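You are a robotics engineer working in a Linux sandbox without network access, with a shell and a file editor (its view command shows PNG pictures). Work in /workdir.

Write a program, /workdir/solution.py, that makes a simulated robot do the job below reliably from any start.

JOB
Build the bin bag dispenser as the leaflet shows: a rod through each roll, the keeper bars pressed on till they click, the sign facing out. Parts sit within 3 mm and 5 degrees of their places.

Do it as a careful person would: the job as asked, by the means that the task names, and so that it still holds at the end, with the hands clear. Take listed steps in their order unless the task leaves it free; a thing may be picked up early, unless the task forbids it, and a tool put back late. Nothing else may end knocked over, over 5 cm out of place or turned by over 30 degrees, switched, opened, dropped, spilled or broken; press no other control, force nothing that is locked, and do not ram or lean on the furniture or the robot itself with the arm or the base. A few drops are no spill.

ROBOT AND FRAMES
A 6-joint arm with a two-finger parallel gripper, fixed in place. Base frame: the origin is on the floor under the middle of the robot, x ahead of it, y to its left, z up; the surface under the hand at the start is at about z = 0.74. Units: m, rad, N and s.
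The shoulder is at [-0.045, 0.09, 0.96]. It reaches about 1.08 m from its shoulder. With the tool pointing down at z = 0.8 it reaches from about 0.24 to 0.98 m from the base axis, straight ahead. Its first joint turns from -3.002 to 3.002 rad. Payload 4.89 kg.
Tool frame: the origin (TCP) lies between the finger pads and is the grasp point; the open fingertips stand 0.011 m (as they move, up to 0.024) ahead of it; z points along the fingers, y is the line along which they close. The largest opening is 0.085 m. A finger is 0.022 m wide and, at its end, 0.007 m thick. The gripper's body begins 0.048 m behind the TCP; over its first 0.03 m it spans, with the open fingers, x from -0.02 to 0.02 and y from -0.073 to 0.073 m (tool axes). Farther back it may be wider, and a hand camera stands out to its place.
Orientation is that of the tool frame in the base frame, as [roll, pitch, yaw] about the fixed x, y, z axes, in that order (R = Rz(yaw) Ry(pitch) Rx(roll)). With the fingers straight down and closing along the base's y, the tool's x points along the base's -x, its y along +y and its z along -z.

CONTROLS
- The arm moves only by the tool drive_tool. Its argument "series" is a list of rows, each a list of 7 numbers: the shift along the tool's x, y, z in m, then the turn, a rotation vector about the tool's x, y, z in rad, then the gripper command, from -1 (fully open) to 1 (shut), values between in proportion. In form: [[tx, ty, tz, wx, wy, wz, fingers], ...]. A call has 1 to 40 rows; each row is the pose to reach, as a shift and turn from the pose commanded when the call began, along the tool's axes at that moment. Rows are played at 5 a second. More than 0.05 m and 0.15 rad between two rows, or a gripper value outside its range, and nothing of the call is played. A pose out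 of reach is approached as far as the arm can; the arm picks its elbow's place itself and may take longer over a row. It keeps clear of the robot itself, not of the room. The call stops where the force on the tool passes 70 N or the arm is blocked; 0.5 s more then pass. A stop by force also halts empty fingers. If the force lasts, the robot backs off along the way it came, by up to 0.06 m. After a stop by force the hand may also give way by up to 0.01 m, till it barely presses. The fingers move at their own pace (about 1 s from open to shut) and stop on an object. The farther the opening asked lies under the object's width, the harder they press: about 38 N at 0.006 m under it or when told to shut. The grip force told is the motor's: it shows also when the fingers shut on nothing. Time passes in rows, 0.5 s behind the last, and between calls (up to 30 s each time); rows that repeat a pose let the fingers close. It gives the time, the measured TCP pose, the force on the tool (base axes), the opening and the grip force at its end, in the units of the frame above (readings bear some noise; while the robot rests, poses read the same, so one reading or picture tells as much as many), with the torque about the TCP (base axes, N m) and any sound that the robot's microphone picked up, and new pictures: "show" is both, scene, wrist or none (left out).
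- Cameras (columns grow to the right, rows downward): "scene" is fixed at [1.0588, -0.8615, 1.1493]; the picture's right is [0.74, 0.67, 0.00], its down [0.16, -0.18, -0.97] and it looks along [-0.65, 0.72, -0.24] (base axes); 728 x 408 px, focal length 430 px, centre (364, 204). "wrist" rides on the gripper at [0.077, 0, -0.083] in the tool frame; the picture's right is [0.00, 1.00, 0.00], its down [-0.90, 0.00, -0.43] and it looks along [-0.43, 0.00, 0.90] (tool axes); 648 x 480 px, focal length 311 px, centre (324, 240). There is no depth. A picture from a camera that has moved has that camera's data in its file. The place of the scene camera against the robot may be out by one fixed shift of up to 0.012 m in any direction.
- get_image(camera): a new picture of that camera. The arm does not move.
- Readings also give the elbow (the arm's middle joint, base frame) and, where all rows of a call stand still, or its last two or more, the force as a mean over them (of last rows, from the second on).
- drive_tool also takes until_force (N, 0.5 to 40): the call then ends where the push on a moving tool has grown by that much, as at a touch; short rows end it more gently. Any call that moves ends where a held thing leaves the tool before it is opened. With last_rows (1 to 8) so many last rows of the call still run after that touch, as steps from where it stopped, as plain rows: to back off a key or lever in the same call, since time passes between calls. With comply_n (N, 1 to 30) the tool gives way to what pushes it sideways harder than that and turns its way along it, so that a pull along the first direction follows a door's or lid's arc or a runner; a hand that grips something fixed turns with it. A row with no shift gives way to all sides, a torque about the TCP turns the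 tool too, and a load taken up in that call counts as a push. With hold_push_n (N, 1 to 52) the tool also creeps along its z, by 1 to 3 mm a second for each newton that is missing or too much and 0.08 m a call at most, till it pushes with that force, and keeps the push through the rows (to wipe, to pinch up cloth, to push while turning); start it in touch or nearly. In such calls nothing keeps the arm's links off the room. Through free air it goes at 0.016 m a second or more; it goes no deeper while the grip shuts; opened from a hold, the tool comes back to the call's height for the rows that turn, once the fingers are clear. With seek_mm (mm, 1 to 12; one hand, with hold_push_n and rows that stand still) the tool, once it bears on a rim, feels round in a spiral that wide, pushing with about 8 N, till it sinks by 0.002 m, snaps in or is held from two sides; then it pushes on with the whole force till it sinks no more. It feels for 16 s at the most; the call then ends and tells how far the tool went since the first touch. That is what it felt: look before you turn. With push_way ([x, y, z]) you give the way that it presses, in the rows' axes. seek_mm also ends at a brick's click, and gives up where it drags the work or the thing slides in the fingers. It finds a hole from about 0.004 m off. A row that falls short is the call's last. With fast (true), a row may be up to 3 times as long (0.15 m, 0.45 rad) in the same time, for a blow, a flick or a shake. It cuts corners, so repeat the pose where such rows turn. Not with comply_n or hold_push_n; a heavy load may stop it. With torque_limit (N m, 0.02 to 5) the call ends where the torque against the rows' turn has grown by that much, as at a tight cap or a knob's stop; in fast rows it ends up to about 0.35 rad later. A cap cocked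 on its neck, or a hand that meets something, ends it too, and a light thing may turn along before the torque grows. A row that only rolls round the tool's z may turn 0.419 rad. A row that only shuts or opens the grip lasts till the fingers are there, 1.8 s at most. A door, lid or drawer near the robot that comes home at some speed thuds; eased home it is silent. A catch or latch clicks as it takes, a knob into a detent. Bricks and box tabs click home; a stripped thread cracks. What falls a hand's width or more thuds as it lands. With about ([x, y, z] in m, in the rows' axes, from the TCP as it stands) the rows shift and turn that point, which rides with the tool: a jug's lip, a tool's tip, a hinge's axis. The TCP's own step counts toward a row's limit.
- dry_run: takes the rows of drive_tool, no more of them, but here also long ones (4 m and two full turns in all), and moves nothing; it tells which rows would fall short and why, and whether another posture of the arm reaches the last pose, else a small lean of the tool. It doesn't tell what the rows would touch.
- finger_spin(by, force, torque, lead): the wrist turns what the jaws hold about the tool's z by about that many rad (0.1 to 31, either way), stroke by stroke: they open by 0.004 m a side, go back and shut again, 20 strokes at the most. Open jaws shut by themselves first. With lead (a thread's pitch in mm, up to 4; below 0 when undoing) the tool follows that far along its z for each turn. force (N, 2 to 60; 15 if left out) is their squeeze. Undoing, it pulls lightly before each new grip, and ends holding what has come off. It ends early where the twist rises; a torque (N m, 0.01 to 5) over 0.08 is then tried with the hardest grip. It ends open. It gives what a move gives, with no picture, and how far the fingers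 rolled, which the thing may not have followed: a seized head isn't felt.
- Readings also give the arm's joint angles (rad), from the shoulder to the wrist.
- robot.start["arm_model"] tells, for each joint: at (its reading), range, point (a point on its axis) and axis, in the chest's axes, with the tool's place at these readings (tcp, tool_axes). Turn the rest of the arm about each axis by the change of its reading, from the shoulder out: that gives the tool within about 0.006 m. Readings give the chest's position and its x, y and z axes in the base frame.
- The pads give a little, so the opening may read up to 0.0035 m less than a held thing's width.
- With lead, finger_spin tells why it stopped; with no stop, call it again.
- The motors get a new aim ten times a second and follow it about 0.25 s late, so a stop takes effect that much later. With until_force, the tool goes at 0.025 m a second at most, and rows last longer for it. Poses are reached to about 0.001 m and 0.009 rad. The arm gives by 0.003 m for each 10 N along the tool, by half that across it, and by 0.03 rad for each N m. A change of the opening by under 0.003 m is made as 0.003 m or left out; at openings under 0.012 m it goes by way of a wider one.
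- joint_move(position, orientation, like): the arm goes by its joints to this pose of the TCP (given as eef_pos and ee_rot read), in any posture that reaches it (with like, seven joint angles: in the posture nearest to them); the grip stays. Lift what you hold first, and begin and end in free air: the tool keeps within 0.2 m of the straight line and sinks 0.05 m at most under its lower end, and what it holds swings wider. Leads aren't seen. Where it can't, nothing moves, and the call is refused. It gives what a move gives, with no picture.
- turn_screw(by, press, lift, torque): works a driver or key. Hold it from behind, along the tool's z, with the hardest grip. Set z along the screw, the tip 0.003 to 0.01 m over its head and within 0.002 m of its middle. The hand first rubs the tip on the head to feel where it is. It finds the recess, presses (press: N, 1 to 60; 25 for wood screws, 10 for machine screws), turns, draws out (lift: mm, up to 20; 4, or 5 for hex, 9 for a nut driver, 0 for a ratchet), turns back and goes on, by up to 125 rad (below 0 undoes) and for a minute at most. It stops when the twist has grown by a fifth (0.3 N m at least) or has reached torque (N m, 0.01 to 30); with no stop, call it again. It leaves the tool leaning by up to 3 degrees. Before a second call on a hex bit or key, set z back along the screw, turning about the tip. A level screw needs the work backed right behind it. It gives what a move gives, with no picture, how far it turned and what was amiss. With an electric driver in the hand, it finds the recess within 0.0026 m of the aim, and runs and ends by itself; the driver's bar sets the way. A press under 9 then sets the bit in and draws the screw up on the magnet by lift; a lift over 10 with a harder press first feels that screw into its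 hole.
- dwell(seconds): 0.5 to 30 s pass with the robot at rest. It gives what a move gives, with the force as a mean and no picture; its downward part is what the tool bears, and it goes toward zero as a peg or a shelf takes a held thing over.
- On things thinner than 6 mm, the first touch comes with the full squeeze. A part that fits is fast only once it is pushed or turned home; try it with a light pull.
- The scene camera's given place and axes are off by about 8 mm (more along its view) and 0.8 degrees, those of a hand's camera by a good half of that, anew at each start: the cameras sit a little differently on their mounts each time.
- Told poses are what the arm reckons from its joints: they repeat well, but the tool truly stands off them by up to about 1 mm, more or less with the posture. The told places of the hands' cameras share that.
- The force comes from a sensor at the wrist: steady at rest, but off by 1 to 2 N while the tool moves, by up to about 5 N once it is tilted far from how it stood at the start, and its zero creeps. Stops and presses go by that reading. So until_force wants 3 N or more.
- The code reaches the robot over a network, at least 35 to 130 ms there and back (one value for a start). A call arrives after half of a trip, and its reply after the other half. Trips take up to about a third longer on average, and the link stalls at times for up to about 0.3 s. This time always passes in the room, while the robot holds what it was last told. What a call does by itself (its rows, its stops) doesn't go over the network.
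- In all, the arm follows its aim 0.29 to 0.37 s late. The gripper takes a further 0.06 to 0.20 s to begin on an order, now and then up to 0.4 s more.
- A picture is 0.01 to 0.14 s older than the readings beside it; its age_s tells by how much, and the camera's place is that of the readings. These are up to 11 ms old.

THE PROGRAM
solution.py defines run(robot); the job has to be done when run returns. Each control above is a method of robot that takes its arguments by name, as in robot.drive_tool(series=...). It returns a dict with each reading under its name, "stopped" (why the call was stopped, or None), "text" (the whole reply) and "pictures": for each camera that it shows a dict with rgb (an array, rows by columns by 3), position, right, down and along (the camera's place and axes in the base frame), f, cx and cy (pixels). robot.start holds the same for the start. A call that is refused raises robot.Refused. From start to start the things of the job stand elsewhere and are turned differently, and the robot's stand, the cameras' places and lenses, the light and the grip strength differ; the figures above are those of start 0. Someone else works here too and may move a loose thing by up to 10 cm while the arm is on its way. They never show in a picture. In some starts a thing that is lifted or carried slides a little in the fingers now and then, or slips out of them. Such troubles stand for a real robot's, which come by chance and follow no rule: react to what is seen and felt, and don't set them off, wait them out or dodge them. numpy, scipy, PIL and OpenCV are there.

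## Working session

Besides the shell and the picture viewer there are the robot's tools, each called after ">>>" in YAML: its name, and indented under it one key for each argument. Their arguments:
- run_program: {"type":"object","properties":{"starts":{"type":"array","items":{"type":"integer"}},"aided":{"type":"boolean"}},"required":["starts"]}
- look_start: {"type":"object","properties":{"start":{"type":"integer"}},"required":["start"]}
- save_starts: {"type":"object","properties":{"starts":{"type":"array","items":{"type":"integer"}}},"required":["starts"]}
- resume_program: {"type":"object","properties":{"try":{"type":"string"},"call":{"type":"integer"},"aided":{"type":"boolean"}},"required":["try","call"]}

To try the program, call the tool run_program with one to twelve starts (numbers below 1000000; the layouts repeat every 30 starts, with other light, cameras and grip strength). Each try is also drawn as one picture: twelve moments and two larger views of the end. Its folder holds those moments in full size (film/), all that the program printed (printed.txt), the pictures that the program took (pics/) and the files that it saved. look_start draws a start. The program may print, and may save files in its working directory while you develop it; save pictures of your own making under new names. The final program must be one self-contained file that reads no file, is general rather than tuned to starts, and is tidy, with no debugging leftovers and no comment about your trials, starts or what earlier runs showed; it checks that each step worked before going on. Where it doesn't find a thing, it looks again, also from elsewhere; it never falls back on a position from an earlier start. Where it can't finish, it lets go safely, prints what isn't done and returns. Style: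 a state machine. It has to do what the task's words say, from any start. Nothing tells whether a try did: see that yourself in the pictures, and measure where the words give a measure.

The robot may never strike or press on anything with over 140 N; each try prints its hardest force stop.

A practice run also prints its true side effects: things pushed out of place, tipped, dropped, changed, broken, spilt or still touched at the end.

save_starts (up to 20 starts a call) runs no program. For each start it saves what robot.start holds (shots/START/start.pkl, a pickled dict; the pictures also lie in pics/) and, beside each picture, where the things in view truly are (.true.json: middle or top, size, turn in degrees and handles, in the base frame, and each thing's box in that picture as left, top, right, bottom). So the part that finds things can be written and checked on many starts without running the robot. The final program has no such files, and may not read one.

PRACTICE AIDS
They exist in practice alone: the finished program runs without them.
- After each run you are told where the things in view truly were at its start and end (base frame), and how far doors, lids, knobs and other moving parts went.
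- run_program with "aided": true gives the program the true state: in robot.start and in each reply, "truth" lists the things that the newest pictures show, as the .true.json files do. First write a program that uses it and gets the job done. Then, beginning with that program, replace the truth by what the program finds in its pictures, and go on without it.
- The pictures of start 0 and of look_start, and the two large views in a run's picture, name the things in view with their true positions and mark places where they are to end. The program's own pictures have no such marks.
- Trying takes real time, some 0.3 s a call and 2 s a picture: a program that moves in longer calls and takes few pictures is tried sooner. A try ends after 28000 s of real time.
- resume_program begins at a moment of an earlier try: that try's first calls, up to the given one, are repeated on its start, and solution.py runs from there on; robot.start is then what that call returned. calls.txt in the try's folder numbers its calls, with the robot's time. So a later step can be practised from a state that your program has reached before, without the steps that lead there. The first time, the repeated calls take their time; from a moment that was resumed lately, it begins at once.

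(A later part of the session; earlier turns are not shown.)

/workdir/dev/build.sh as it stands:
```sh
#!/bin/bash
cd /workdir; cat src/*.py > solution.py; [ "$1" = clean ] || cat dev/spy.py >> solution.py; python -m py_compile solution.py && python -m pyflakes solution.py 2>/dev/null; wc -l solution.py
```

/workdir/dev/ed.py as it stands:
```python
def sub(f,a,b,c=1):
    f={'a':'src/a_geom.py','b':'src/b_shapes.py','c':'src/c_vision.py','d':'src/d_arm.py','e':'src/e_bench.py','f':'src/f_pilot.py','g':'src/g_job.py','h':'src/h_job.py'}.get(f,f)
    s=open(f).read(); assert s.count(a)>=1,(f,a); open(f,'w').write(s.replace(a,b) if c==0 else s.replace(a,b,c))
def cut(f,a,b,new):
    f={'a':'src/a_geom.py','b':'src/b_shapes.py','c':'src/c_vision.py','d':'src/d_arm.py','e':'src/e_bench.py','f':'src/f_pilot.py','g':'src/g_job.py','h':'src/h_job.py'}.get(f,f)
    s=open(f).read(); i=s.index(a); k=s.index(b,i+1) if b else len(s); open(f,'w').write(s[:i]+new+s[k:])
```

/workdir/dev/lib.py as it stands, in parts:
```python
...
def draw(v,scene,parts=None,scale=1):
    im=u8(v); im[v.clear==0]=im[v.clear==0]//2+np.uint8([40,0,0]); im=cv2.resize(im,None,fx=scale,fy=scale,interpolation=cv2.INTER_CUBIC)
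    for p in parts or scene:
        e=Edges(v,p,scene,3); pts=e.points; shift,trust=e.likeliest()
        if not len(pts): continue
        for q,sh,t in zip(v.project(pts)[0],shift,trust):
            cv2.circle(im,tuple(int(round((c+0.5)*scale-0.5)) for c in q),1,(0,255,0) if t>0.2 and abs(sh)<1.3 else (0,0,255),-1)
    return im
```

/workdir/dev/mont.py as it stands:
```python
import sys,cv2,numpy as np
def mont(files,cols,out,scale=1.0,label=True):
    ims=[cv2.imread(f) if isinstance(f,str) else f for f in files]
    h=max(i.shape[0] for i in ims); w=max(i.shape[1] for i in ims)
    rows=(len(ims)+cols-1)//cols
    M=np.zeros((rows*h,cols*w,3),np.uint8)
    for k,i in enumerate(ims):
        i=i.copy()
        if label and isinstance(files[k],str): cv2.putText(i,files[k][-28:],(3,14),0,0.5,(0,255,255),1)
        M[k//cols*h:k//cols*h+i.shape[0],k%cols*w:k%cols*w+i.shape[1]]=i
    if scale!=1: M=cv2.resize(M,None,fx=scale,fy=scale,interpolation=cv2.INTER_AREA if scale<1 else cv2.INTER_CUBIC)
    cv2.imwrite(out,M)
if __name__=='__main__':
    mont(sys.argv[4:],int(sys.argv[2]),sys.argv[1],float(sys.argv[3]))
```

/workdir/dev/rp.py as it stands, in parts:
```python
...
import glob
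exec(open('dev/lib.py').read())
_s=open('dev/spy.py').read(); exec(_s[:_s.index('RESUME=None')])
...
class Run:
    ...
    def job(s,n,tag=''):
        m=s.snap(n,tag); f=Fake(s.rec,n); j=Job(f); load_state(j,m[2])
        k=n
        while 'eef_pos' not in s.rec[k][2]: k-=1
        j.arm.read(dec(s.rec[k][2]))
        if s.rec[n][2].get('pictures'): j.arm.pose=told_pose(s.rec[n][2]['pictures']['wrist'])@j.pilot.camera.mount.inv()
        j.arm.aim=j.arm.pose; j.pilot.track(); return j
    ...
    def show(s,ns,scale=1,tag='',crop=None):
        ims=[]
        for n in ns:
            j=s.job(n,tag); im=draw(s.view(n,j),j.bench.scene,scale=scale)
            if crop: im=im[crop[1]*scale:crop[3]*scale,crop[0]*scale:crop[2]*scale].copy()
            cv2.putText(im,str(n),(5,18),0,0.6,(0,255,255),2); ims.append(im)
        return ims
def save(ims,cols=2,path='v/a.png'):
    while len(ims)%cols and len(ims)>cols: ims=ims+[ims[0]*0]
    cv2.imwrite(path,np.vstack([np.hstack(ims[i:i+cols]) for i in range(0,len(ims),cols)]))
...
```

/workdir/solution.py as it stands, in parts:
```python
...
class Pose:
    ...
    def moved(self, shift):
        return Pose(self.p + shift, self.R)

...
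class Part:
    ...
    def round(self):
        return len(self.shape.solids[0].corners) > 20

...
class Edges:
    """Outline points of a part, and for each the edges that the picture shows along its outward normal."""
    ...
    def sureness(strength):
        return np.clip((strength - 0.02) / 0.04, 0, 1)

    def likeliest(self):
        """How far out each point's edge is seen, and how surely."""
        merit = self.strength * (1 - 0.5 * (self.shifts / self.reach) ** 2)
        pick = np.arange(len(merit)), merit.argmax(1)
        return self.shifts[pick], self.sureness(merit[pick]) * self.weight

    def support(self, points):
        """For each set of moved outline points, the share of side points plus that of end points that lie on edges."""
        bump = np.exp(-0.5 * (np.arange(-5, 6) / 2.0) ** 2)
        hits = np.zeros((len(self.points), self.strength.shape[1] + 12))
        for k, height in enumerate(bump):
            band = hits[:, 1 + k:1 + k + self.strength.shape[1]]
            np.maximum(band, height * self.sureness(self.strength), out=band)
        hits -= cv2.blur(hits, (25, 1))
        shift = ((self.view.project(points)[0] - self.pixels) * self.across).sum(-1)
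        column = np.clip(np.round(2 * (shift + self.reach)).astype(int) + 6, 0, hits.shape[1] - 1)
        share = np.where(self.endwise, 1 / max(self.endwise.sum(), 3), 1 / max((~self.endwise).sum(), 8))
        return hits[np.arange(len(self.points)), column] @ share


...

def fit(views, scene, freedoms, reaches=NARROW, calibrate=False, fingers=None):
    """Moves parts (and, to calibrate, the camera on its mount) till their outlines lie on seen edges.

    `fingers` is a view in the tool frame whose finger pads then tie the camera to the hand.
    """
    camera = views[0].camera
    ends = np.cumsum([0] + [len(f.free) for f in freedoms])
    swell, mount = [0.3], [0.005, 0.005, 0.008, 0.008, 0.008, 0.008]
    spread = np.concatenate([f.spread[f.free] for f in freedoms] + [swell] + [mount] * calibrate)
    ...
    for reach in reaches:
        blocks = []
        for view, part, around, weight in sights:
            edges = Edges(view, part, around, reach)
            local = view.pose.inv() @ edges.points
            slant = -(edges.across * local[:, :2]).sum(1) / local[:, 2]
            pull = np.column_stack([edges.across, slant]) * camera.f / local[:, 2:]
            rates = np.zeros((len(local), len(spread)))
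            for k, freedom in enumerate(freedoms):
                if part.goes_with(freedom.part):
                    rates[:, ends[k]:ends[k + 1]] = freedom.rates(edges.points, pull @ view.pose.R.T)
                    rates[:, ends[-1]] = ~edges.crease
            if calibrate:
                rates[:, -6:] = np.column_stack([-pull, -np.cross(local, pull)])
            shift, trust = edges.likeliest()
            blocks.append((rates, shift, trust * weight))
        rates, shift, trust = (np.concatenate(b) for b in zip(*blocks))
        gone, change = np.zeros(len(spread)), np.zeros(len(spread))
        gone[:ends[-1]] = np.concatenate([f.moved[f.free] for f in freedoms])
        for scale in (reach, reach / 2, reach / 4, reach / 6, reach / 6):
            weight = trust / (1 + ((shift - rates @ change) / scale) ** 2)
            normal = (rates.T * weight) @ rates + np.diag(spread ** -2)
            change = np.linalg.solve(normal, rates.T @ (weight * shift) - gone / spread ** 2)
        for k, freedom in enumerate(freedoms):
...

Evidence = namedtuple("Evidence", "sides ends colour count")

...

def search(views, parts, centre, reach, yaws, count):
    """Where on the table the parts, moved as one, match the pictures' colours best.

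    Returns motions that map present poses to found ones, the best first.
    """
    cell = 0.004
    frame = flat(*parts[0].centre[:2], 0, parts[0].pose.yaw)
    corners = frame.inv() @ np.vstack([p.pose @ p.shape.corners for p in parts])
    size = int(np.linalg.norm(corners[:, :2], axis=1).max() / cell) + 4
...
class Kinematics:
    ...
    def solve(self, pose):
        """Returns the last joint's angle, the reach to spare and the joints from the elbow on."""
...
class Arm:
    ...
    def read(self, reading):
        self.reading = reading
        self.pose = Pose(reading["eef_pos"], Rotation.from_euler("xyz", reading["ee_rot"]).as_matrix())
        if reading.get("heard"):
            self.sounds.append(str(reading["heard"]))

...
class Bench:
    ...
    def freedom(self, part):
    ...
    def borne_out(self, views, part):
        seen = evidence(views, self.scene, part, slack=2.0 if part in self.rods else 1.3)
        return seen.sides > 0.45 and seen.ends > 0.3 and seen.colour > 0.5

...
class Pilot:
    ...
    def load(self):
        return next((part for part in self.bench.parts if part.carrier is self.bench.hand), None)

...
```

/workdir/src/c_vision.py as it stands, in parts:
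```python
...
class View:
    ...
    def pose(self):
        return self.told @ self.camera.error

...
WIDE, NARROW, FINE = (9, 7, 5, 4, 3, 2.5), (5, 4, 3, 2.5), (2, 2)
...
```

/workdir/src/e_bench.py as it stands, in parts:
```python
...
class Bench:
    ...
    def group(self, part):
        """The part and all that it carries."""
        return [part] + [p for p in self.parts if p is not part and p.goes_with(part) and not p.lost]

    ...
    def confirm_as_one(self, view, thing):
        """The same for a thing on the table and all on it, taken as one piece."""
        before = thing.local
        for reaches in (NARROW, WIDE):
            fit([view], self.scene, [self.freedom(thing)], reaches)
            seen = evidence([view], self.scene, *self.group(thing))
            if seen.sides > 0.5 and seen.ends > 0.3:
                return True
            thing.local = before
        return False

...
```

View /workdir/v/a.png

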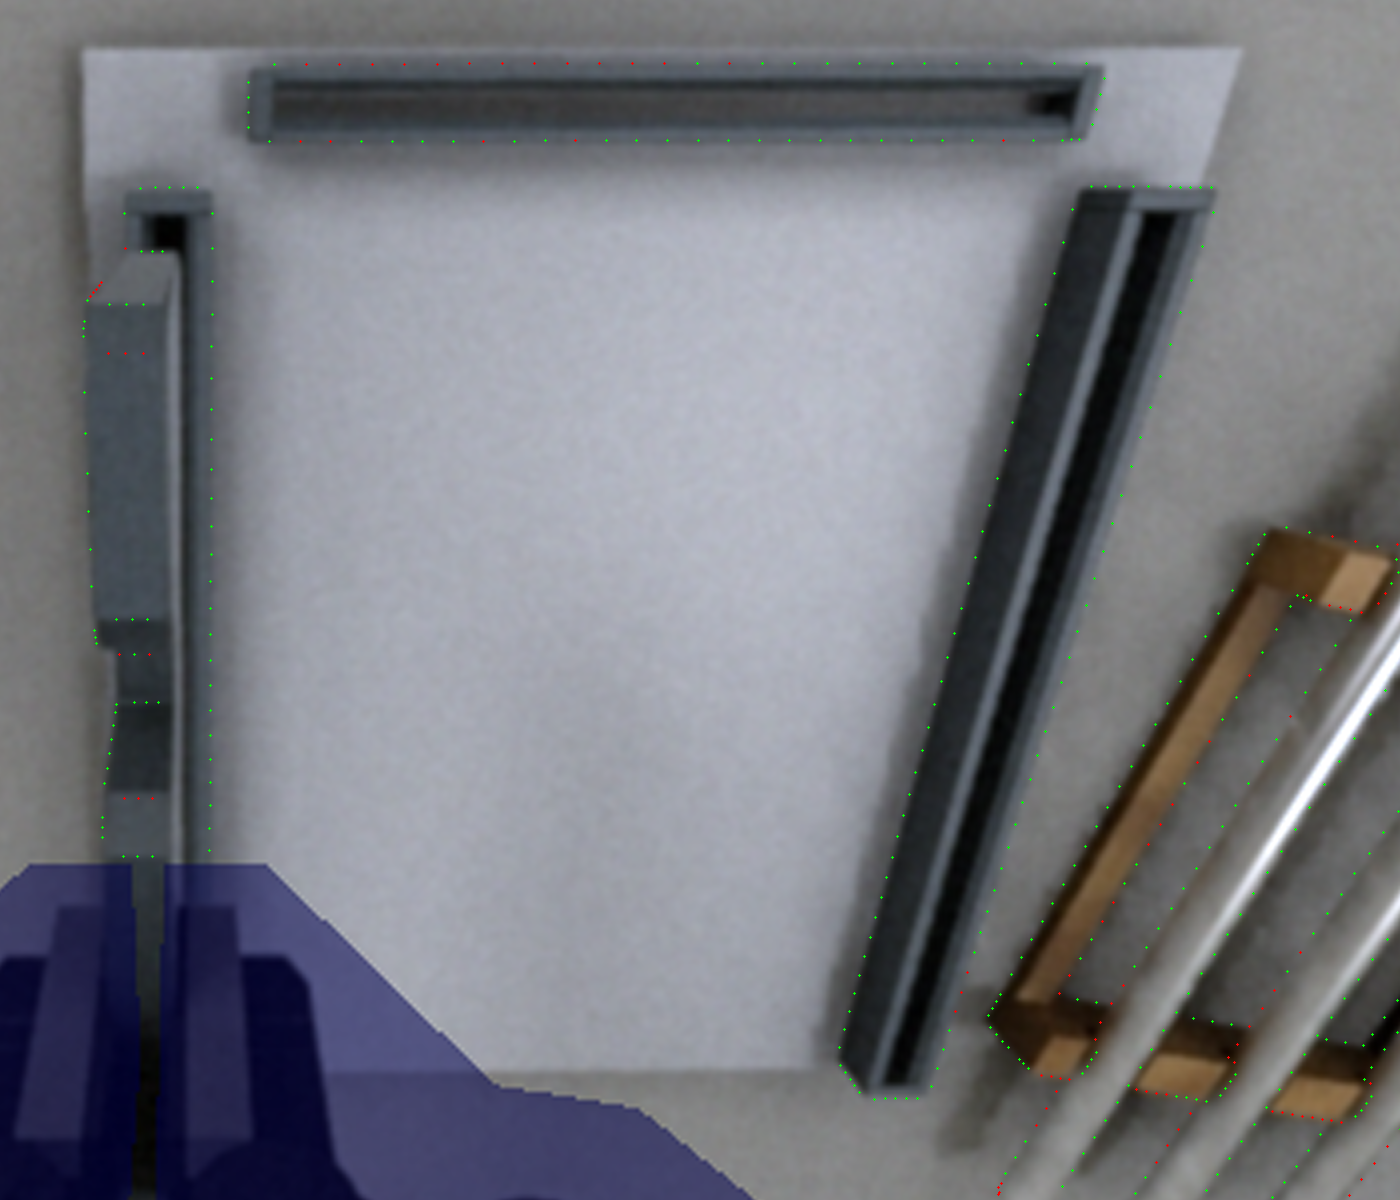

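```bash
cd /workdir; cat > dev/replay.py <<'E'
"""dev/replay.py RUN... : runs solution.py (spy build) on the recorded replies; log in /tmp/rep/RUN/log.txt"""
import sys,os,glob,pickle,re,cv2,numpy as np
def rundir(r):
    a=str(r).split('_'); return glob.glob(f'/workdir/runs/{int(a[0]):03d}_start'+(a[1] if len(a)>1 else '*'))[0]
def dec(l):
    l=dict(l)
    if l.get('pictures'): l['pictures']={c:dict(p,rgb=cv2.imdecode(p['rgb'],1)) for c,p in l['pictures'].items()}
    return l
class End(BaseException): pass
class Fake:
    class Refused(Exception): pass
    def __init__(s,rec): s.rec=rec; s.start=dec(rec[0][2]); s.n=0; s.last=s.start
    def get_image(s,**kw):
        s.n+=1
        while s.n<len(s.rec) and s.rec[s.n][0]!='get_image': s.n+=1
        if s.n>=len(s.rec): raise End
        return dec(s.rec[s.n][2])
    def drive_tool(s,**kw):
        if s.n+1>=len(s.rec): raise End
        if s.rec[s.n+1][0]=='drive_tool': s.n+=1; s.last=dec(s.rec[s.n][2])
        return s.last
def stats(path):
    E={}; bad=[]
    for l in open(path):
        m=re.match(r'\s+(seen|one|load)#(\d+) ([a-z ]+) (True|False|\d).*err \[(.*)\]',l)
        if m:
            if m[4]=='False': bad.append(m[1]+m[2]+' '+m[3]); continue
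            E.setdefault(m[1],[]).append([float(x) for x in m[5].split(',')])
        if l.startswith('!!'): bad.append(l.strip())
    return ' '.join(f'{k}:{len(v)} rms{np.sqrt(np.mean(np.square(v),0)).round(2)} max{np.abs(v).max():.1f}' for k,v in E.items())+'\n     '+'; '.join(bad)[:300]
if __name__=='__main__':
  for r in sys.argv[1:]:
    d=rundir(r); rec,_=pickle.load(open(d+'/rec.pkl','rb')); o=f'/tmp/rep/{r}'; os.makedirs(o,exist_ok=True); os.chdir(o)
    g={}; exec(compile(open('/workdir/solution.py').read(),'solution','exec'),g)
    so=sys.stdout; sys.stdout=open('out.txt','w'); g['run'](Fake(rec)); sys.stdout=so
    print(r,'was',stats(d+'/log.txt')); print(r,'now',stats('log.txt'),flush=True)
E
cat > /tmp/e.py <<'E'
exec(open('dev/ed.py').read())
cut('c',"    def likeliest(self):","    def support",'''    def strongest(self):
        """How far out each point's strongest edge is, and how surely it is seen."""
        merit = self.strength * (1 - 0.5 * (self.shifts / self.reach) ** 2)
        pick = np.arange(len(merit)), merit.argmax(1)
        return self.shifts[pick], self.sureness(merit[pick]) * self.weight

    def merits(self):
        """How much each edge counts; a point's weaker edges count for a little less than its strongest."""
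        relative = self.strength / (self.strength.max(1, keepdims=True) + 1e-9)
        return self.sureness(self.strength) * (0.4 + 0.6 * relative) * self.weight[:, None]

''')
cut('c',"            shift, trust = edges.likeliest()\n            blocks","        for k, freedom in enumerate(freedoms):\n            freedom.step",'''            shift, trust = edges.strongest()
            blocks.append((rates, shift[:, None], weight * trust[:, None], edges.shifts, weight * edges.merits()))
        rates, strongest, trust, shifts, merits = (np.concatenate(b) for b in zip(*blocks))
        gone, still = np.zeros(len(spread)), np.zeros(len(spread))
        gone[:ends[-1]] = np.concatenate([f.moved[f.free] for f in freedoms])
        _, far = settle(rates, strongest, trust, spread, gone, still, reach / np.array([1, 2, 4, 6]))
        _, change = max((settle(rates, shifts, merits, spread, gone, start, (1.2, 0.8, 0.6, 0.6)) for start in (still, far)),
                        key=lambda result: result[0])
''')
sub('c','''def fit(views''','''def settle(rates, shifts, merits, spread, gone, change, scales):
    """Robust least squares in which each point follows the one of its edges that suits it best.

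    Returns how well the points then lie on edges, and the change of the unknowns.
    """
    rows = np.arange(len(rates))
    for scale in scales:
        weights = merits / (1 + ((shifts - (rates @ change)[:, None]) / scale) ** 2)
        pick = rows, weights.argmax(1)
        normal = (rates.T * weights[pick]) @ rates + np.diag(spread ** -2)
        change = np.linalg.solve(normal, rates.T @ (weights[pick] * shifts[pick]) - gone / spread ** 2)
    return weights[pick].sum() - 0.5 * (((gone + change) / spread) ** 2).sum(), change


def fit(views''')
cut('c','Evidence = namedtuple','def search','''Evidence = namedtuple("Evidence", "sides ends colour")


def evidence(views, scene, *parts, slack=1.3):
    """The shares of the parts' side edges, end edges and surface that the views bear out."""
    hits, endwise, colours = [], [], []
    for view, part in product(views, parts):
        edges = Edges(view, part, scene, slack + 1.7)
        shift, trust = edges.strongest()
        hits.append((trust > 0.2) & (np.abs(shift) < slack))
        endwise.append(edges.endwise)
        colours += view.colours(part, scene)
    hits, endwise = np.concatenate(hits), np.concatenate(endwise)
    sides = hits[~endwise] if (~endwise).sum() >= 8 else hits
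    return Evidence(sides.sum() / max(len(sides), 8), hits[endwise].sum() / max(endwise.sum(), 3),
                    sum(colours) / max(len(colours), 10))


''')
sub('e',"slack=2.0 if part in self.rods else 1.3","slack=3.5 if part in self.rods else 1.3")
sub('e',"scene, p, slack=slack)[:3])","scene, p, slack=slack))")
sub('dev/lib.py',"e.likeliest()","e.strongest()")
E
python /tmp/e.py; dev/build.sh; (python dev/replay.py 16_1 17_2 > /tmp/r1.txt 2>&1 &) ; python dev/replay.py 17_5 17_6 17_0; sleep 20; cat /tmp/r1.txt
```

```text
1848 solution.py
17_5 was seen:38 rms[0.78 0.89 0.51] max2.3 one:14 rms[0.46 1.17 0.19] max1.7 load:21 rms[0.51 0.96 0.86] max2.1
     one127 plate rack; one131 plate rack; one173 rod rest; one177 rod rest; seen199 rod; seen199 rod; seen201 rod; seen201 rod; seen203 rod; seen203 rod; seen205 rod; seen205 rod; !! the rod is not where it was
17_5 now seen:36 rms[0.75 0.86 0.55] max2.3 one:15 rms[0.5  1.08 0.21] max1.5 load:21 rms[0.52 0.96 0.8 ] max2.1
     one127 plate rack; one131 plate rack; one173 rod rest; one177 rod rest; !! the fingers did not shut on the rod
17_6 was seen:12 rms[0.38 0.38 0.82] max1.0 one:6 rms[0.34 0.4  1.  ] max1.0 load:8 rms[0.45 0.46 1.34] max1.8
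     seen70 blue roll; seen70 blue roll; seen94 blue roll; seen94 blue roll; seen118 blue roll; seen118 blue roll; seen142 blue roll; seen142 blue roll; !! the blue roll is not where it was
17_6 now seen:13 rms[0.39 0.51 0.89] max1.1 one:7 rms[0.34 0.56 1.02] max1.1 load:8 rms[0.44 0.53 1.27] max1.7
     !! the fingers did not shut on the blue roll
17_0 was seen:6 rms[0.89 0.84 0.66] max1.4 one:1 rms[1.1 1.2 0.9] max1.2
     !! the arm was held up on its way
17_0 now seen:6 rms[0.95 0.87 0.81] max1.4 one:1 rms[1.2 1.2 1. ] max1.2
     !! the arm was held up on its way
16_1 was seen:50 rms[0.7  0.94 0.69] max2.4 one:30 rms[0.37 0.66 0.67] max1.4 load:36 rms[0.72 0.8  2.07] max6.0
     seen302 base; seen302 base; seen304 base; seen304 base; !! the keeper bar did not click
16_1 now seen:41 rms[0.51 0.91 0.64] max2.4 one:22 rms[0.52 0.61 0.65] max1.2 load:26 rms[0.85 1.01 1.38] max3.8
     one247 rod rest; seen249 rod; seen249 rod; !! the rod rest is nowhere to be seen
17_2 was seen:9 rms[0.79 0.32 0.36] max1.0 one:1 rms[0.4 0.  0.4] max0.4 load:4 rms[0.39 0.38 0.23] max0.5
     one36 base; one40 base; one44 base; !! the base cannot be made out under the side plate
17_2 now seen:3 rms[1.3 3.4 0.1] max3.4
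     seen24 base; !! the pictures of the base do not agreeTraceback (most recent call last):
  File "/tmp/e.py", line 58, in <module>
    sub('e',"scene, p, slack=slack)[:3])","scene, p, slack=slack))")
    ~~~^^^^^^^^^^^^^^^^^^^^^^^^^^^^^^^^^^^^^^^^^^^^^^^^^^^^^^^^^^^^^
  File "<string>", line 3, in sub
AssertionError: ('src/e_bench.py', 'scene, p, slack=slack)[:3])')
```

```bash
cd /workdir; sed -i 's/e.likeliest()/e.strongest()/' dev/lib.py; grep -n "\[:3\]" src/e_bench.py; head -12 /tmp/rep/17_2/log.txt | grep -v '^    \.'; grep -v '^    \.' /tmp/rep/17_2/log.txt | head -12; dev/lg 17_2 0 26 | head -20;  grep -v '^    \.' /tmp/rep/16_1/log.txt | tail -22
```

```text
134:            merit = np.mean([np.prod(evidence(views, others + group, p, slack=slack)[:3]) ** (1 / 3) for p in group])
== SURVEY 0 t 0 cpu 134
  find#16 base True 47/66/79 [0.455 0.498 0.752]
== SURVEY 0 t 0 cpu 134
  find#16 base True 47/66/79 [0.455 0.498 0.752]
  cal [10.   3.2  6. ] [12.1 -9.8 -3.4] 0.7402
  cal [11.1  5.9  4.8] [12.3 -9.1 -4.5] 0.7401
  seen#24 base True 52/78/91 err [-1.3, 3.4, 0.1] tilt 0
  seen#24 base True 45/43/81 err [-1.3, 3.4, 0.1] tilt 0
  seen#24 base True 58/76/66 err [-1.3, 3.4, 0.1] tilt 0
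  seen#24 base False 31/40/75 err [-1.3, 3.4, 0.1] tilt 0
!! the pictures of the base do not agree
== SURVEY 0 t 0 cpu 1
  find#16 base True 47/61/79 [0.454 0.498 0.752]
  cal [ 4.  -0.1 -5.5] [2.  4.6 1.5] 0.74
  cal [ 3.9 -0.1 -5.1] [2.9 5.2 1.4] 0.7397
  seen#24 base True 75/94/94 err [0.9, 0.2, -0.3] tilt 0
  seen#24 base True 95/86/97 err [0.9, 0.2, -0.3] tilt 0
  seen#24 base True 86/88/92 err [0.9, 0.2, -0.3] tilt 0
  seen#24 base True 85/97/94 err [0.9, 0.2, -0.3] tilt 0
  find#24 plate rack True 96/81/85 [0.605 0.323 0.75 ]
  find#24 rod rest True 64/51/72 [0.316 0.659 0.751]
  find#24 leaflet True 97/92/72 [0.615 0.736 0.872]
  find#24 blue roll True 85/76/81 [0.068 0.7   0.822]
  find#24 green roll True 93/88/91 [0.27  0.914 0.822]
  find#24 black roll True 91/98/84 [0.163 0.746 0.822]
  find#24 keeper bar True 98/100/82 [0.671 0.234 0.748]
  find#24 keeper bar True 99/98/82 [0.714 0.177 0.748]
  cal [ 4.5  1.1 -5.3] [5.5 3.8 1.4] 0.7404
== PLATE 24 t 42.2 cpu 56
  seen#26 plate rack True 81/77/89 err [0.6, -0.0, 0.4] tilt 0
  seen#26 side plate True 86/100/91 err [1.0, 0.3, 0.4] tilt 0
== LAY 224 t 425.4 cpu 97
  seen#226 black roll True 73/100/75 err [-0.6, -0.7, 0.1] tilt 0
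  one#228 black roll True [0.83, 0.92, 0.87] err [0.4, -0.7, -0.1] tilt 0
  load#234 black roll 83/83/85 [-37.8, -0.1, 38.5] pitch 40.6 slope -89.3 err [2.2, -1.5, -0.3] tilt 0
  load#236 black roll 78/73/77 [-37.9, -0.1, 38.5] pitch 40.5 slope 0.0 err [-0.4, -2.4, 2.7] tilt 89
  one#236 plate rack True [0.98, 1.0, 0.97] err [0.2, 1.0, 0.7] tilt 0
  seen#243 plate rack True 94/100/92 err [0.2, 1.2, 0.7] tilt 0
  seen#243 black roll True 100/100/83 err [-0.0, 0.1, 0.5] tilt 90
== THREAD 243 t 469.4 cpu 110
  seen#245 rod rest True 70/88/83 err [-0.4, 0.6, 0.7] tilt 0
  one#247 rod rest False [0.38, 0.47, 0.77] err [-0.4, 0.6, 0.7] tilt 0
  seen#249 rod rest True 70/77/74 err [-0.6, -0.6, 0.7] tilt 0
  seen#249 rod False 3/0/62 err [-72.5, -0.4, -58.3] tilt 90
  seen#249 rod False 8/0/63 err [-72.4, -2.7, -58.3] tilt 90
  seen#251 rod rest False 0/0/0 
  seen#251 rod rest False 0/0/0 
  find#251 rod rest False  [0.342 0.652 0.752]
  find#253 rod rest False  [0.342 0.652 0.752]
  find#255 rod rest False  [0.342 0.652 0.752]
  find#257 rod rest False  [0.342 0.652 0.752]
  find#273 rod rest False  [0.342 0.652 0.752]
!! the rod rest is nowhere to be seen
```

```bash
cd /workdir; cat > /tmp/e.py <<'E'
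exec(open('dev/ed.py').read())
sub('e',"slack=slack)[:3])","slack=slack))")
cut('c',"        _, far = settle","        for k, freedom in enumerate(freedoms):\n            freedom.step",'''        _, change = settle(rates, strongest, trust, spread, gone, still, reach / np.array([1, 2, 4, 6, 6]))
        if reach <= NARROW[0]:
            tries = [settle(rates, shifts, merits, spread, gone, start, (1.2, 0.8, 0.6, 0.6)) for start in (still, change)]
            _, change = max(tries, key=lambda result: result[0])
''')
sub('e',"seen = evidence([view], self.scene, *self.group(thing))","seen = evidence([view], self.scene, *(p for p in self.group(thing) if p is thing or p not in self.rods))")
E
python /tmp/e.py; dev/build.sh; (python dev/replay.py 16_1 17_2 > /tmp/r1.txt 2>&1 &) ; python dev/replay.py 17_5 17_6 17_0; sleep 20; cat /tmp/r1.txt; grep -h "cal \[" /tmp/rep/*/log.txt
```

```text
1849 solution.py
17_5 was seen:38 rms[0.78 0.89 0.51] max2.3 one:14 rms[0.46 1.17 0.19] max1.7 load:21 rms[0.51 0.96 0.86] max2.1
     one127 plate rack; one131 plate rack; one173 rod rest; one177 rod rest; seen199 rod; seen199 rod; seen201 rod; seen201 rod; seen203 rod; seen203 rod; seen205 rod; seen205 rod; !! the rod is not where it was
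17_5 now seen:16 rms[0.61 0.81 0.47] max1.4 one:8 rms[0.25 1.15 0.17] max1.5 load:10 rms[0.45 0.81 0.92] max1.5
     one91 rod rest; seen93 rod rest; seen93 rod rest; !! the rod rest is nowhere to be seen
17_6 was seen:12 rms[0.38 0.38 0.82] max1.0 one:6 rms[0.34 0.4  1.  ] max1.0 load:8 rms[0.45 0.46 1.34] max1.8
     seen70 blue roll; seen70 blue roll; seen94 blue roll; seen94 blue roll; seen118 blue roll; seen118 blue roll; seen142 blue roll; seen142 blue roll; !! the blue roll is not where it was
17_6 now seen:13 rms[0.39 0.51 0.89] max1.1 one:7 rms[0.34 0.56 1.02] max1.1 load:8 rms[0.44 0.53 1.28] max1.7
     !! the fingers did not shut on the blue roll
17_0 was seen:6 rms[0.89 0.84 0.66] max1.4 one:1 rms[1.1 1.2 0.9] max1.2
     !! the arm was held up on its way
17_0 now seen:6 rms[0.95 0.87 0.81] max1.4 one:1 rms[1.2 1.2 1. ] max1.2
     !! the arm was held up on its way
16_1 was seen:50 rms[0.7  0.94 0.69] max2.4 one:30 rms[0.37 0.66 0.67] max1.4 load:36 rms[0.72 0.8  2.07] max6.0
     seen302 base; seen302 base; seen304 base; seen304 base; !! the keeper bar did not click
16_1 now seen:17 rms[0.58 0.9  0.61] max1.5 one:8 rms[0.34 0.66 0.66] max1.2 load:10 rms[0.69 0.98 1.21] max2.4
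     one91 rod rest; seen93 rod; seen93 rod; !! the rod rest is nowhere to be seen
17_2 was seen:9 rms[0.79 0.32 0.36] max1.0 one:1 rms[0.4 0.  0.4] max0.4 load:4 rms[0.39 0.38 0.23] max0.5
     one36 base; one40 base; one44 base; !! the base cannot be made out under the side plate
17_2 now seen:7 rms[0.85 0.24 0.4 ] max1.1 one:4 rms[0.61 0.42 0.4 ] max0.7 load:6 rms[0.32 0.38 0.16] max0.5
     one36 base
  cal [-2.6  3.4 -4.3] [-4.   3.7  2.3] 0.74
  cal [-1.6  3.9 -4.1] [-3.5  3.6  1.5] 0.7398
  cal [-1.5  4.8 -4.7] [-2.   3.4  1.7] 0.7407
  cal [-4.2  0.5 -2.9] [-8.6  1.  -3.9] 0.7401
  cal [-5.5  2.1 -3.2] [-6.5  0.9 -2.4] 0.7407
  cal [-5.5  1.2 -3.6] [-8.6  1.  -2.5] 0.741
  cal [ 4.1 -0.2 -5.6] [1.8 4.5 1.4] 0.74
  cal [ 4.  -0.1 -5.1] [2.9 5.2 1.4] 0.7396
  cal [ 4.5  1.1 -5.2] [5.5 3.8 1.4] 0.7404
  cal [-7.6  2.2  2.7] [-1.4  8.5  4.1] 0.7399
  cal [-8.9  2.5  3.2] [-0.6  9.2  5.1] 0.7394
  cal [-7.7  4.1  3.7] [3.3 6.9 4.6] 0.7399
  cal [-1.1  6.7 -1.4] [ 2.8  6.4 -0.8] 0.74
  cal [ 3.1  3.7 -0.3] [-0.2  2.9 -5.7] 0.7402
  cal [ 3.4  4.7 -0.6] [ 1.6  2.4 -6.5] 0.7411
```

```bash
cd /workdir; grep -h "one#36\|one#91" /tmp/rep/*/log.txt;  python - <<'E'
exec(open('dev/rp.py').read())
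R=Run('17_2'); j=R.job(36); b=j.bench; v=R.view(36,j); ims=[]
print(evidence([v],b.scene,*b.group(b.base)))
for r in NARROW:
    fit([v],b.scene,[b.freedom(b.base)],(r,)); print(r,b.base.pose.p,b.base.pose.yaw,evidence([v],b.scene,b.base))
save(Run('17_5').show([91,173],scale=2,crop=(150,0,500,330))+Run('16_1').show([91,247],scale=2,crop=(150,0,500,330)))
E
```

```text
  one#36 base True [1.0, 0.93, 0.91] err [0.1, 0.6, 0.7] tilt 0
  one#91 rod rest False [0.67, 0.58, 0.96] err [-1.2, 1.5, 0.7] tilt 0
  one#36 base False [0.96, 0.78, 0.96] err [1.0, 0.1, 0.4] tilt 0
  one#36 base True [0.79, 0.96, 0.92] err [0.3, -1.1, -0.1] tilt 0
  one#91 rod rest False [0.35, 0.7, 0.89] err [0.4, -0.8, -0.1] tilt 0
  one#36 base True [1.0, 0.9, 0.83] err [0.6, 0.2, 1.1] tilt 0
Evidence(sides=np.float64(0.9622641509433962), ends=np.float64(0.775), colour=np.float32(0.9607413))
5 [0.45652951 0.50284308 0.74043361] -0.6218963359382846 Evidence(sides=np.float64(0.018867924528301886), ends=np.float64(0.4125), colour=np.float32(0.9633678))
4 [0.45651791 0.50281281 0.74043361] -0.6220186060645924 Evidence(sides=np.float64(0.02830188679245283), ends=np.float64(0.425), colour=np.float32(0.96334183))
3 [0.45652426 0.50281261 0.74043361] -0.622025989565988 Evidence(sides=np.float64(0.02830188679245283), ends=np.float64(0.425), colour=np.float32(0.96334183))
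2.5 [0.45652474 0.50281107 0.74043361] -0.6220102953244648 Evidence(sides=np.float64(0.02830188679245283), ends=np.float64(0.425), colour=np.float32(0.96334183))
```

View /workdir/v/a.png

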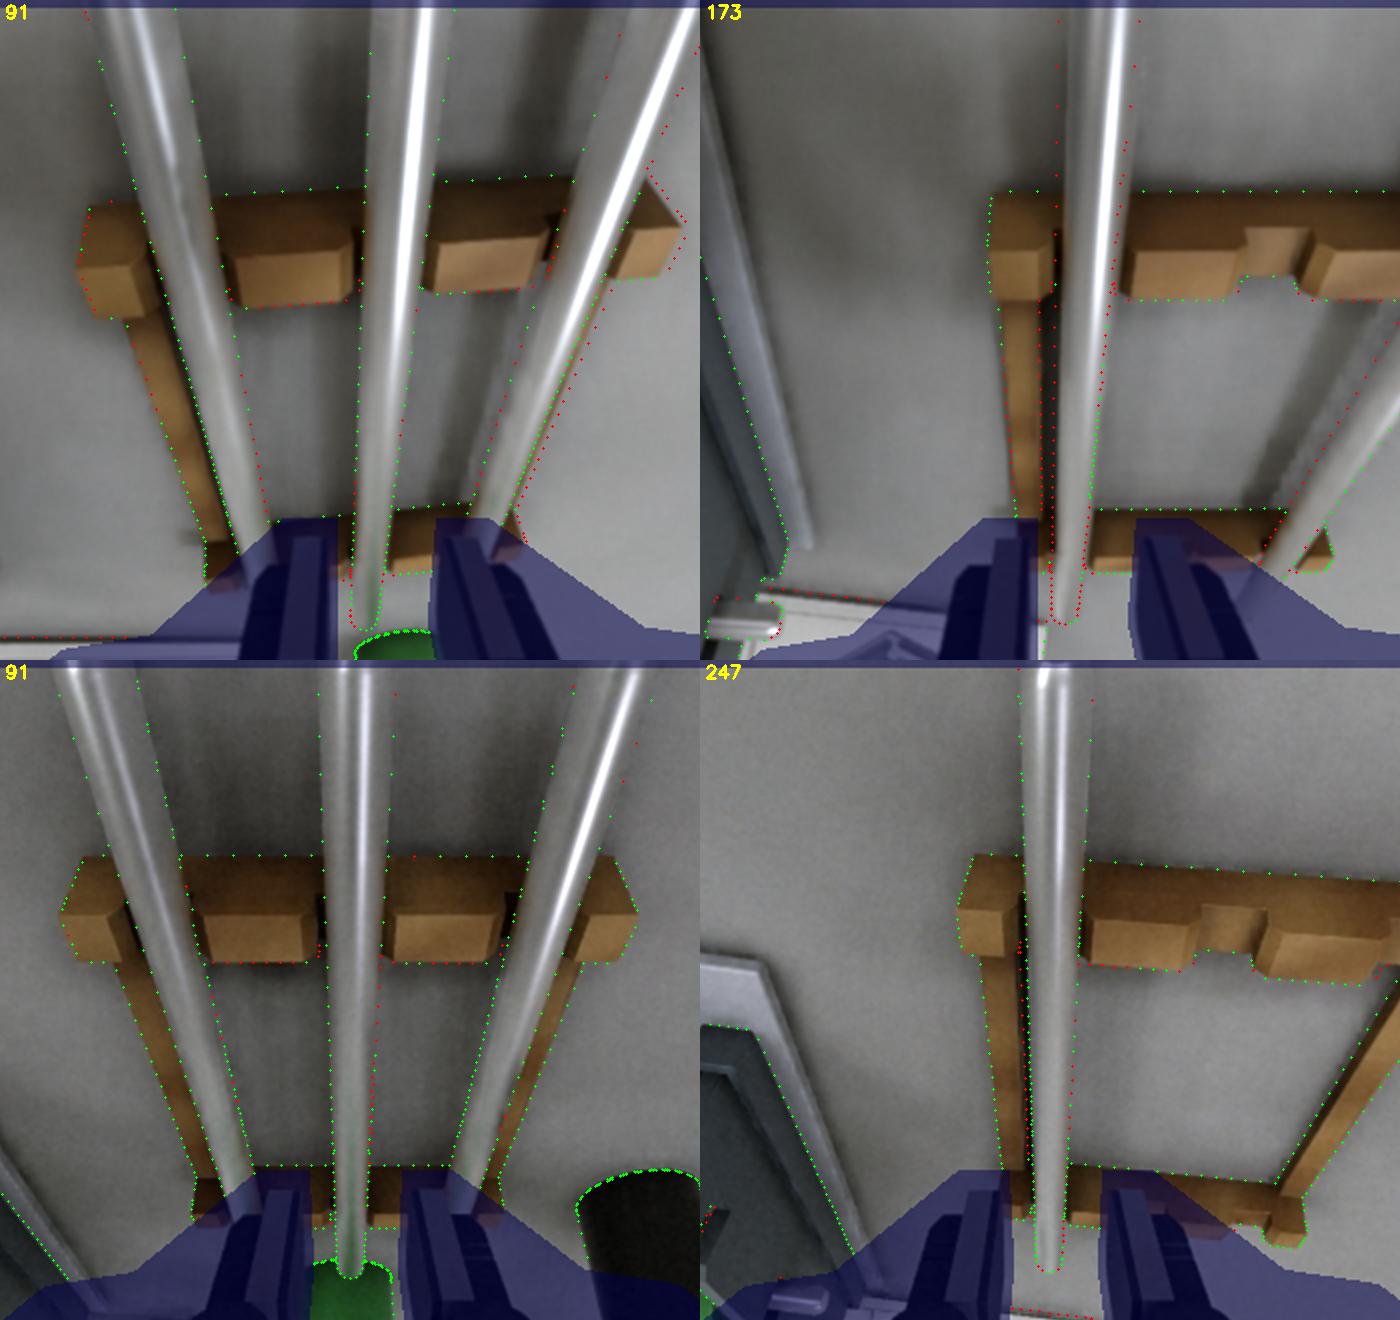

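```bash
cd /workdir; cat > /tmp/e.py <<'E'
exec(open('dev/ed.py').read())
sub('c',"        gone, still = np.zeros","        spread[ends[-1]] = min(0.3, (0.5 * trust.sum() + 1e-9) ** -0.5)\n        gone, still = np.zeros")
sub('e',"seen = evidence([view], self.scene, *(p for p in self.group(thing) if p is thing or p not in self.rods))","seen = evidence([view], self.scene, *self.group(thing), slack=2.0)")
E
python /tmp/e.py; dev/build.sh; (python dev/replay.py 16_1 17_2 > /tmp/r1.txt 2>&1 &) ; python dev/replay.py 17_5 17_6 17_0; sleep 20; cat /tmp/r1.txt; grep -h "cal \[" /tmp/rep/*/log.txt
```

```text
1850 solution.py
17_5 was seen:38 rms[0.78 0.89 0.51] max2.3 one:14 rms[0.46 1.17 0.19] max1.7 load:21 rms[0.51 0.96 0.86] max2.1
     one127 plate rack; one131 plate rack; one173 rod rest; one177 rod rest; seen199 rod; seen199 rod; seen201 rod; seen201 rod; seen203 rod; seen203 rod; seen205 rod; seen205 rod; !! the rod is not where it was
17_5 now seen:22 rms[0.6  0.86 0.62] max1.5 one:11 rms[0.31 1.05 0.23] max1.4 load:13 rms[0.44 0.75 0.88] max1.5
     !! the fingers did not shut on the blue roll
17_6 was seen:12 rms[0.38 0.38 0.82] max1.0 one:6 rms[0.34 0.4  1.  ] max1.0 load:8 rms[0.45 0.46 1.34] max1.8
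     seen70 blue roll; seen70 blue roll; seen94 blue roll; seen94 blue roll; seen118 blue roll; seen118 blue roll; seen142 blue roll; seen142 blue roll; !! the blue roll is not where it was
17_6 now seen:13 rms[0.39 0.47 0.81] max1.0 one:7 rms[0.33 0.53 0.93] max1.0 load:8 rms[0.46 0.52 1.27] max1.7
     !! the fingers did not shut on the blue roll
17_0 was seen:6 rms[0.89 0.84 0.66] max1.4 one:1 rms[1.1 1.2 0.9] max1.2
     !! the arm was held up on its way
17_0 now seen:6 rms[0.96 0.89 0.71] max1.4 one:1 rms[1.2 1.3 0.9] max1.3
     !! the arm was held up on its way
16_1 was seen:50 rms[0.7  0.94 0.69] max2.4 one:30 rms[0.37 0.66 0.67] max1.4 load:36 rms[0.72 0.8  2.07] max6.0
     seen302 base; seen302 base; seen304 base; seen304 base; !! the keeper bar did not click
16_1 now seen:51 rms[0.46 0.96 0.61] max2.3 one:28 rms[0.49 0.64 0.58] max1.3 load:32 rms[0.67 0.7  1.16] max2.7
     !! the fingers did not shut on the keeper bar
17_2 was seen:9 rms[0.79 0.32 0.36] max1.0 one:1 rms[0.4 0.  0.4] max0.4 load:4 rms[0.39 0.38 0.23] max0.5
     one36 base; one40 base; one44 base; !! the base cannot be made out under the side plate
17_2 now seen:6 rms[0.91 0.2  0.3 ] max1.1 one:5 rms[0.61 0.37 0.3 ] max0.8 load:7 rms[0.37 0.36 0.18] max0.6
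     
  cal [-2.6  3.2 -4.3] [-4.5  3.7  2.3] 0.74
  cal [-1.6  3.9 -4.1] [-3.6  3.6  1.5] 0.7398
  cal [-1.5  4.8 -4.6] [-1.9  3.4  1.6] 0.7406
  cal [-4.2  0.6 -2.8] [-8.5  0.8 -3.9] 0.74
  cal [-5.5  2.  -3.1] [-6.6  0.9 -2.4] 0.7406
  cal [-5.5  1.2 -3.5] [-8.6  0.9 -2.6] 0.7409
  cal [13.9  3.   4.5] [10.4 -6.7 -2.5] 0.7403
  cal [ 3.9 -0.1 -5.2] [2.9 5.2 1.4] 0.7397
  cal [ 4.5  1.1 -5.2] [5.6 3.8 1.4] 0.7403
  cal [-7.5  2.1  2.8] [-1.4  8.5  4.1] 0.7397
  cal [-8.9  2.4  3.2] [-0.7  9.2  5.1] 0.7394
  cal [-7.7  4.1  3.7] [3.5 6.8 4.6] 0.7398
  cal [-2.5  7.2 -1.4] [3.2 5.7 1.8] 0.74
  cal [ 3.2  3.6 -0.3] [-0.3  2.8 -5.8] 0.7402
  cal [ 3.4  4.7 -0.6] [ 1.6  2.4 -6.5] 0.741
```

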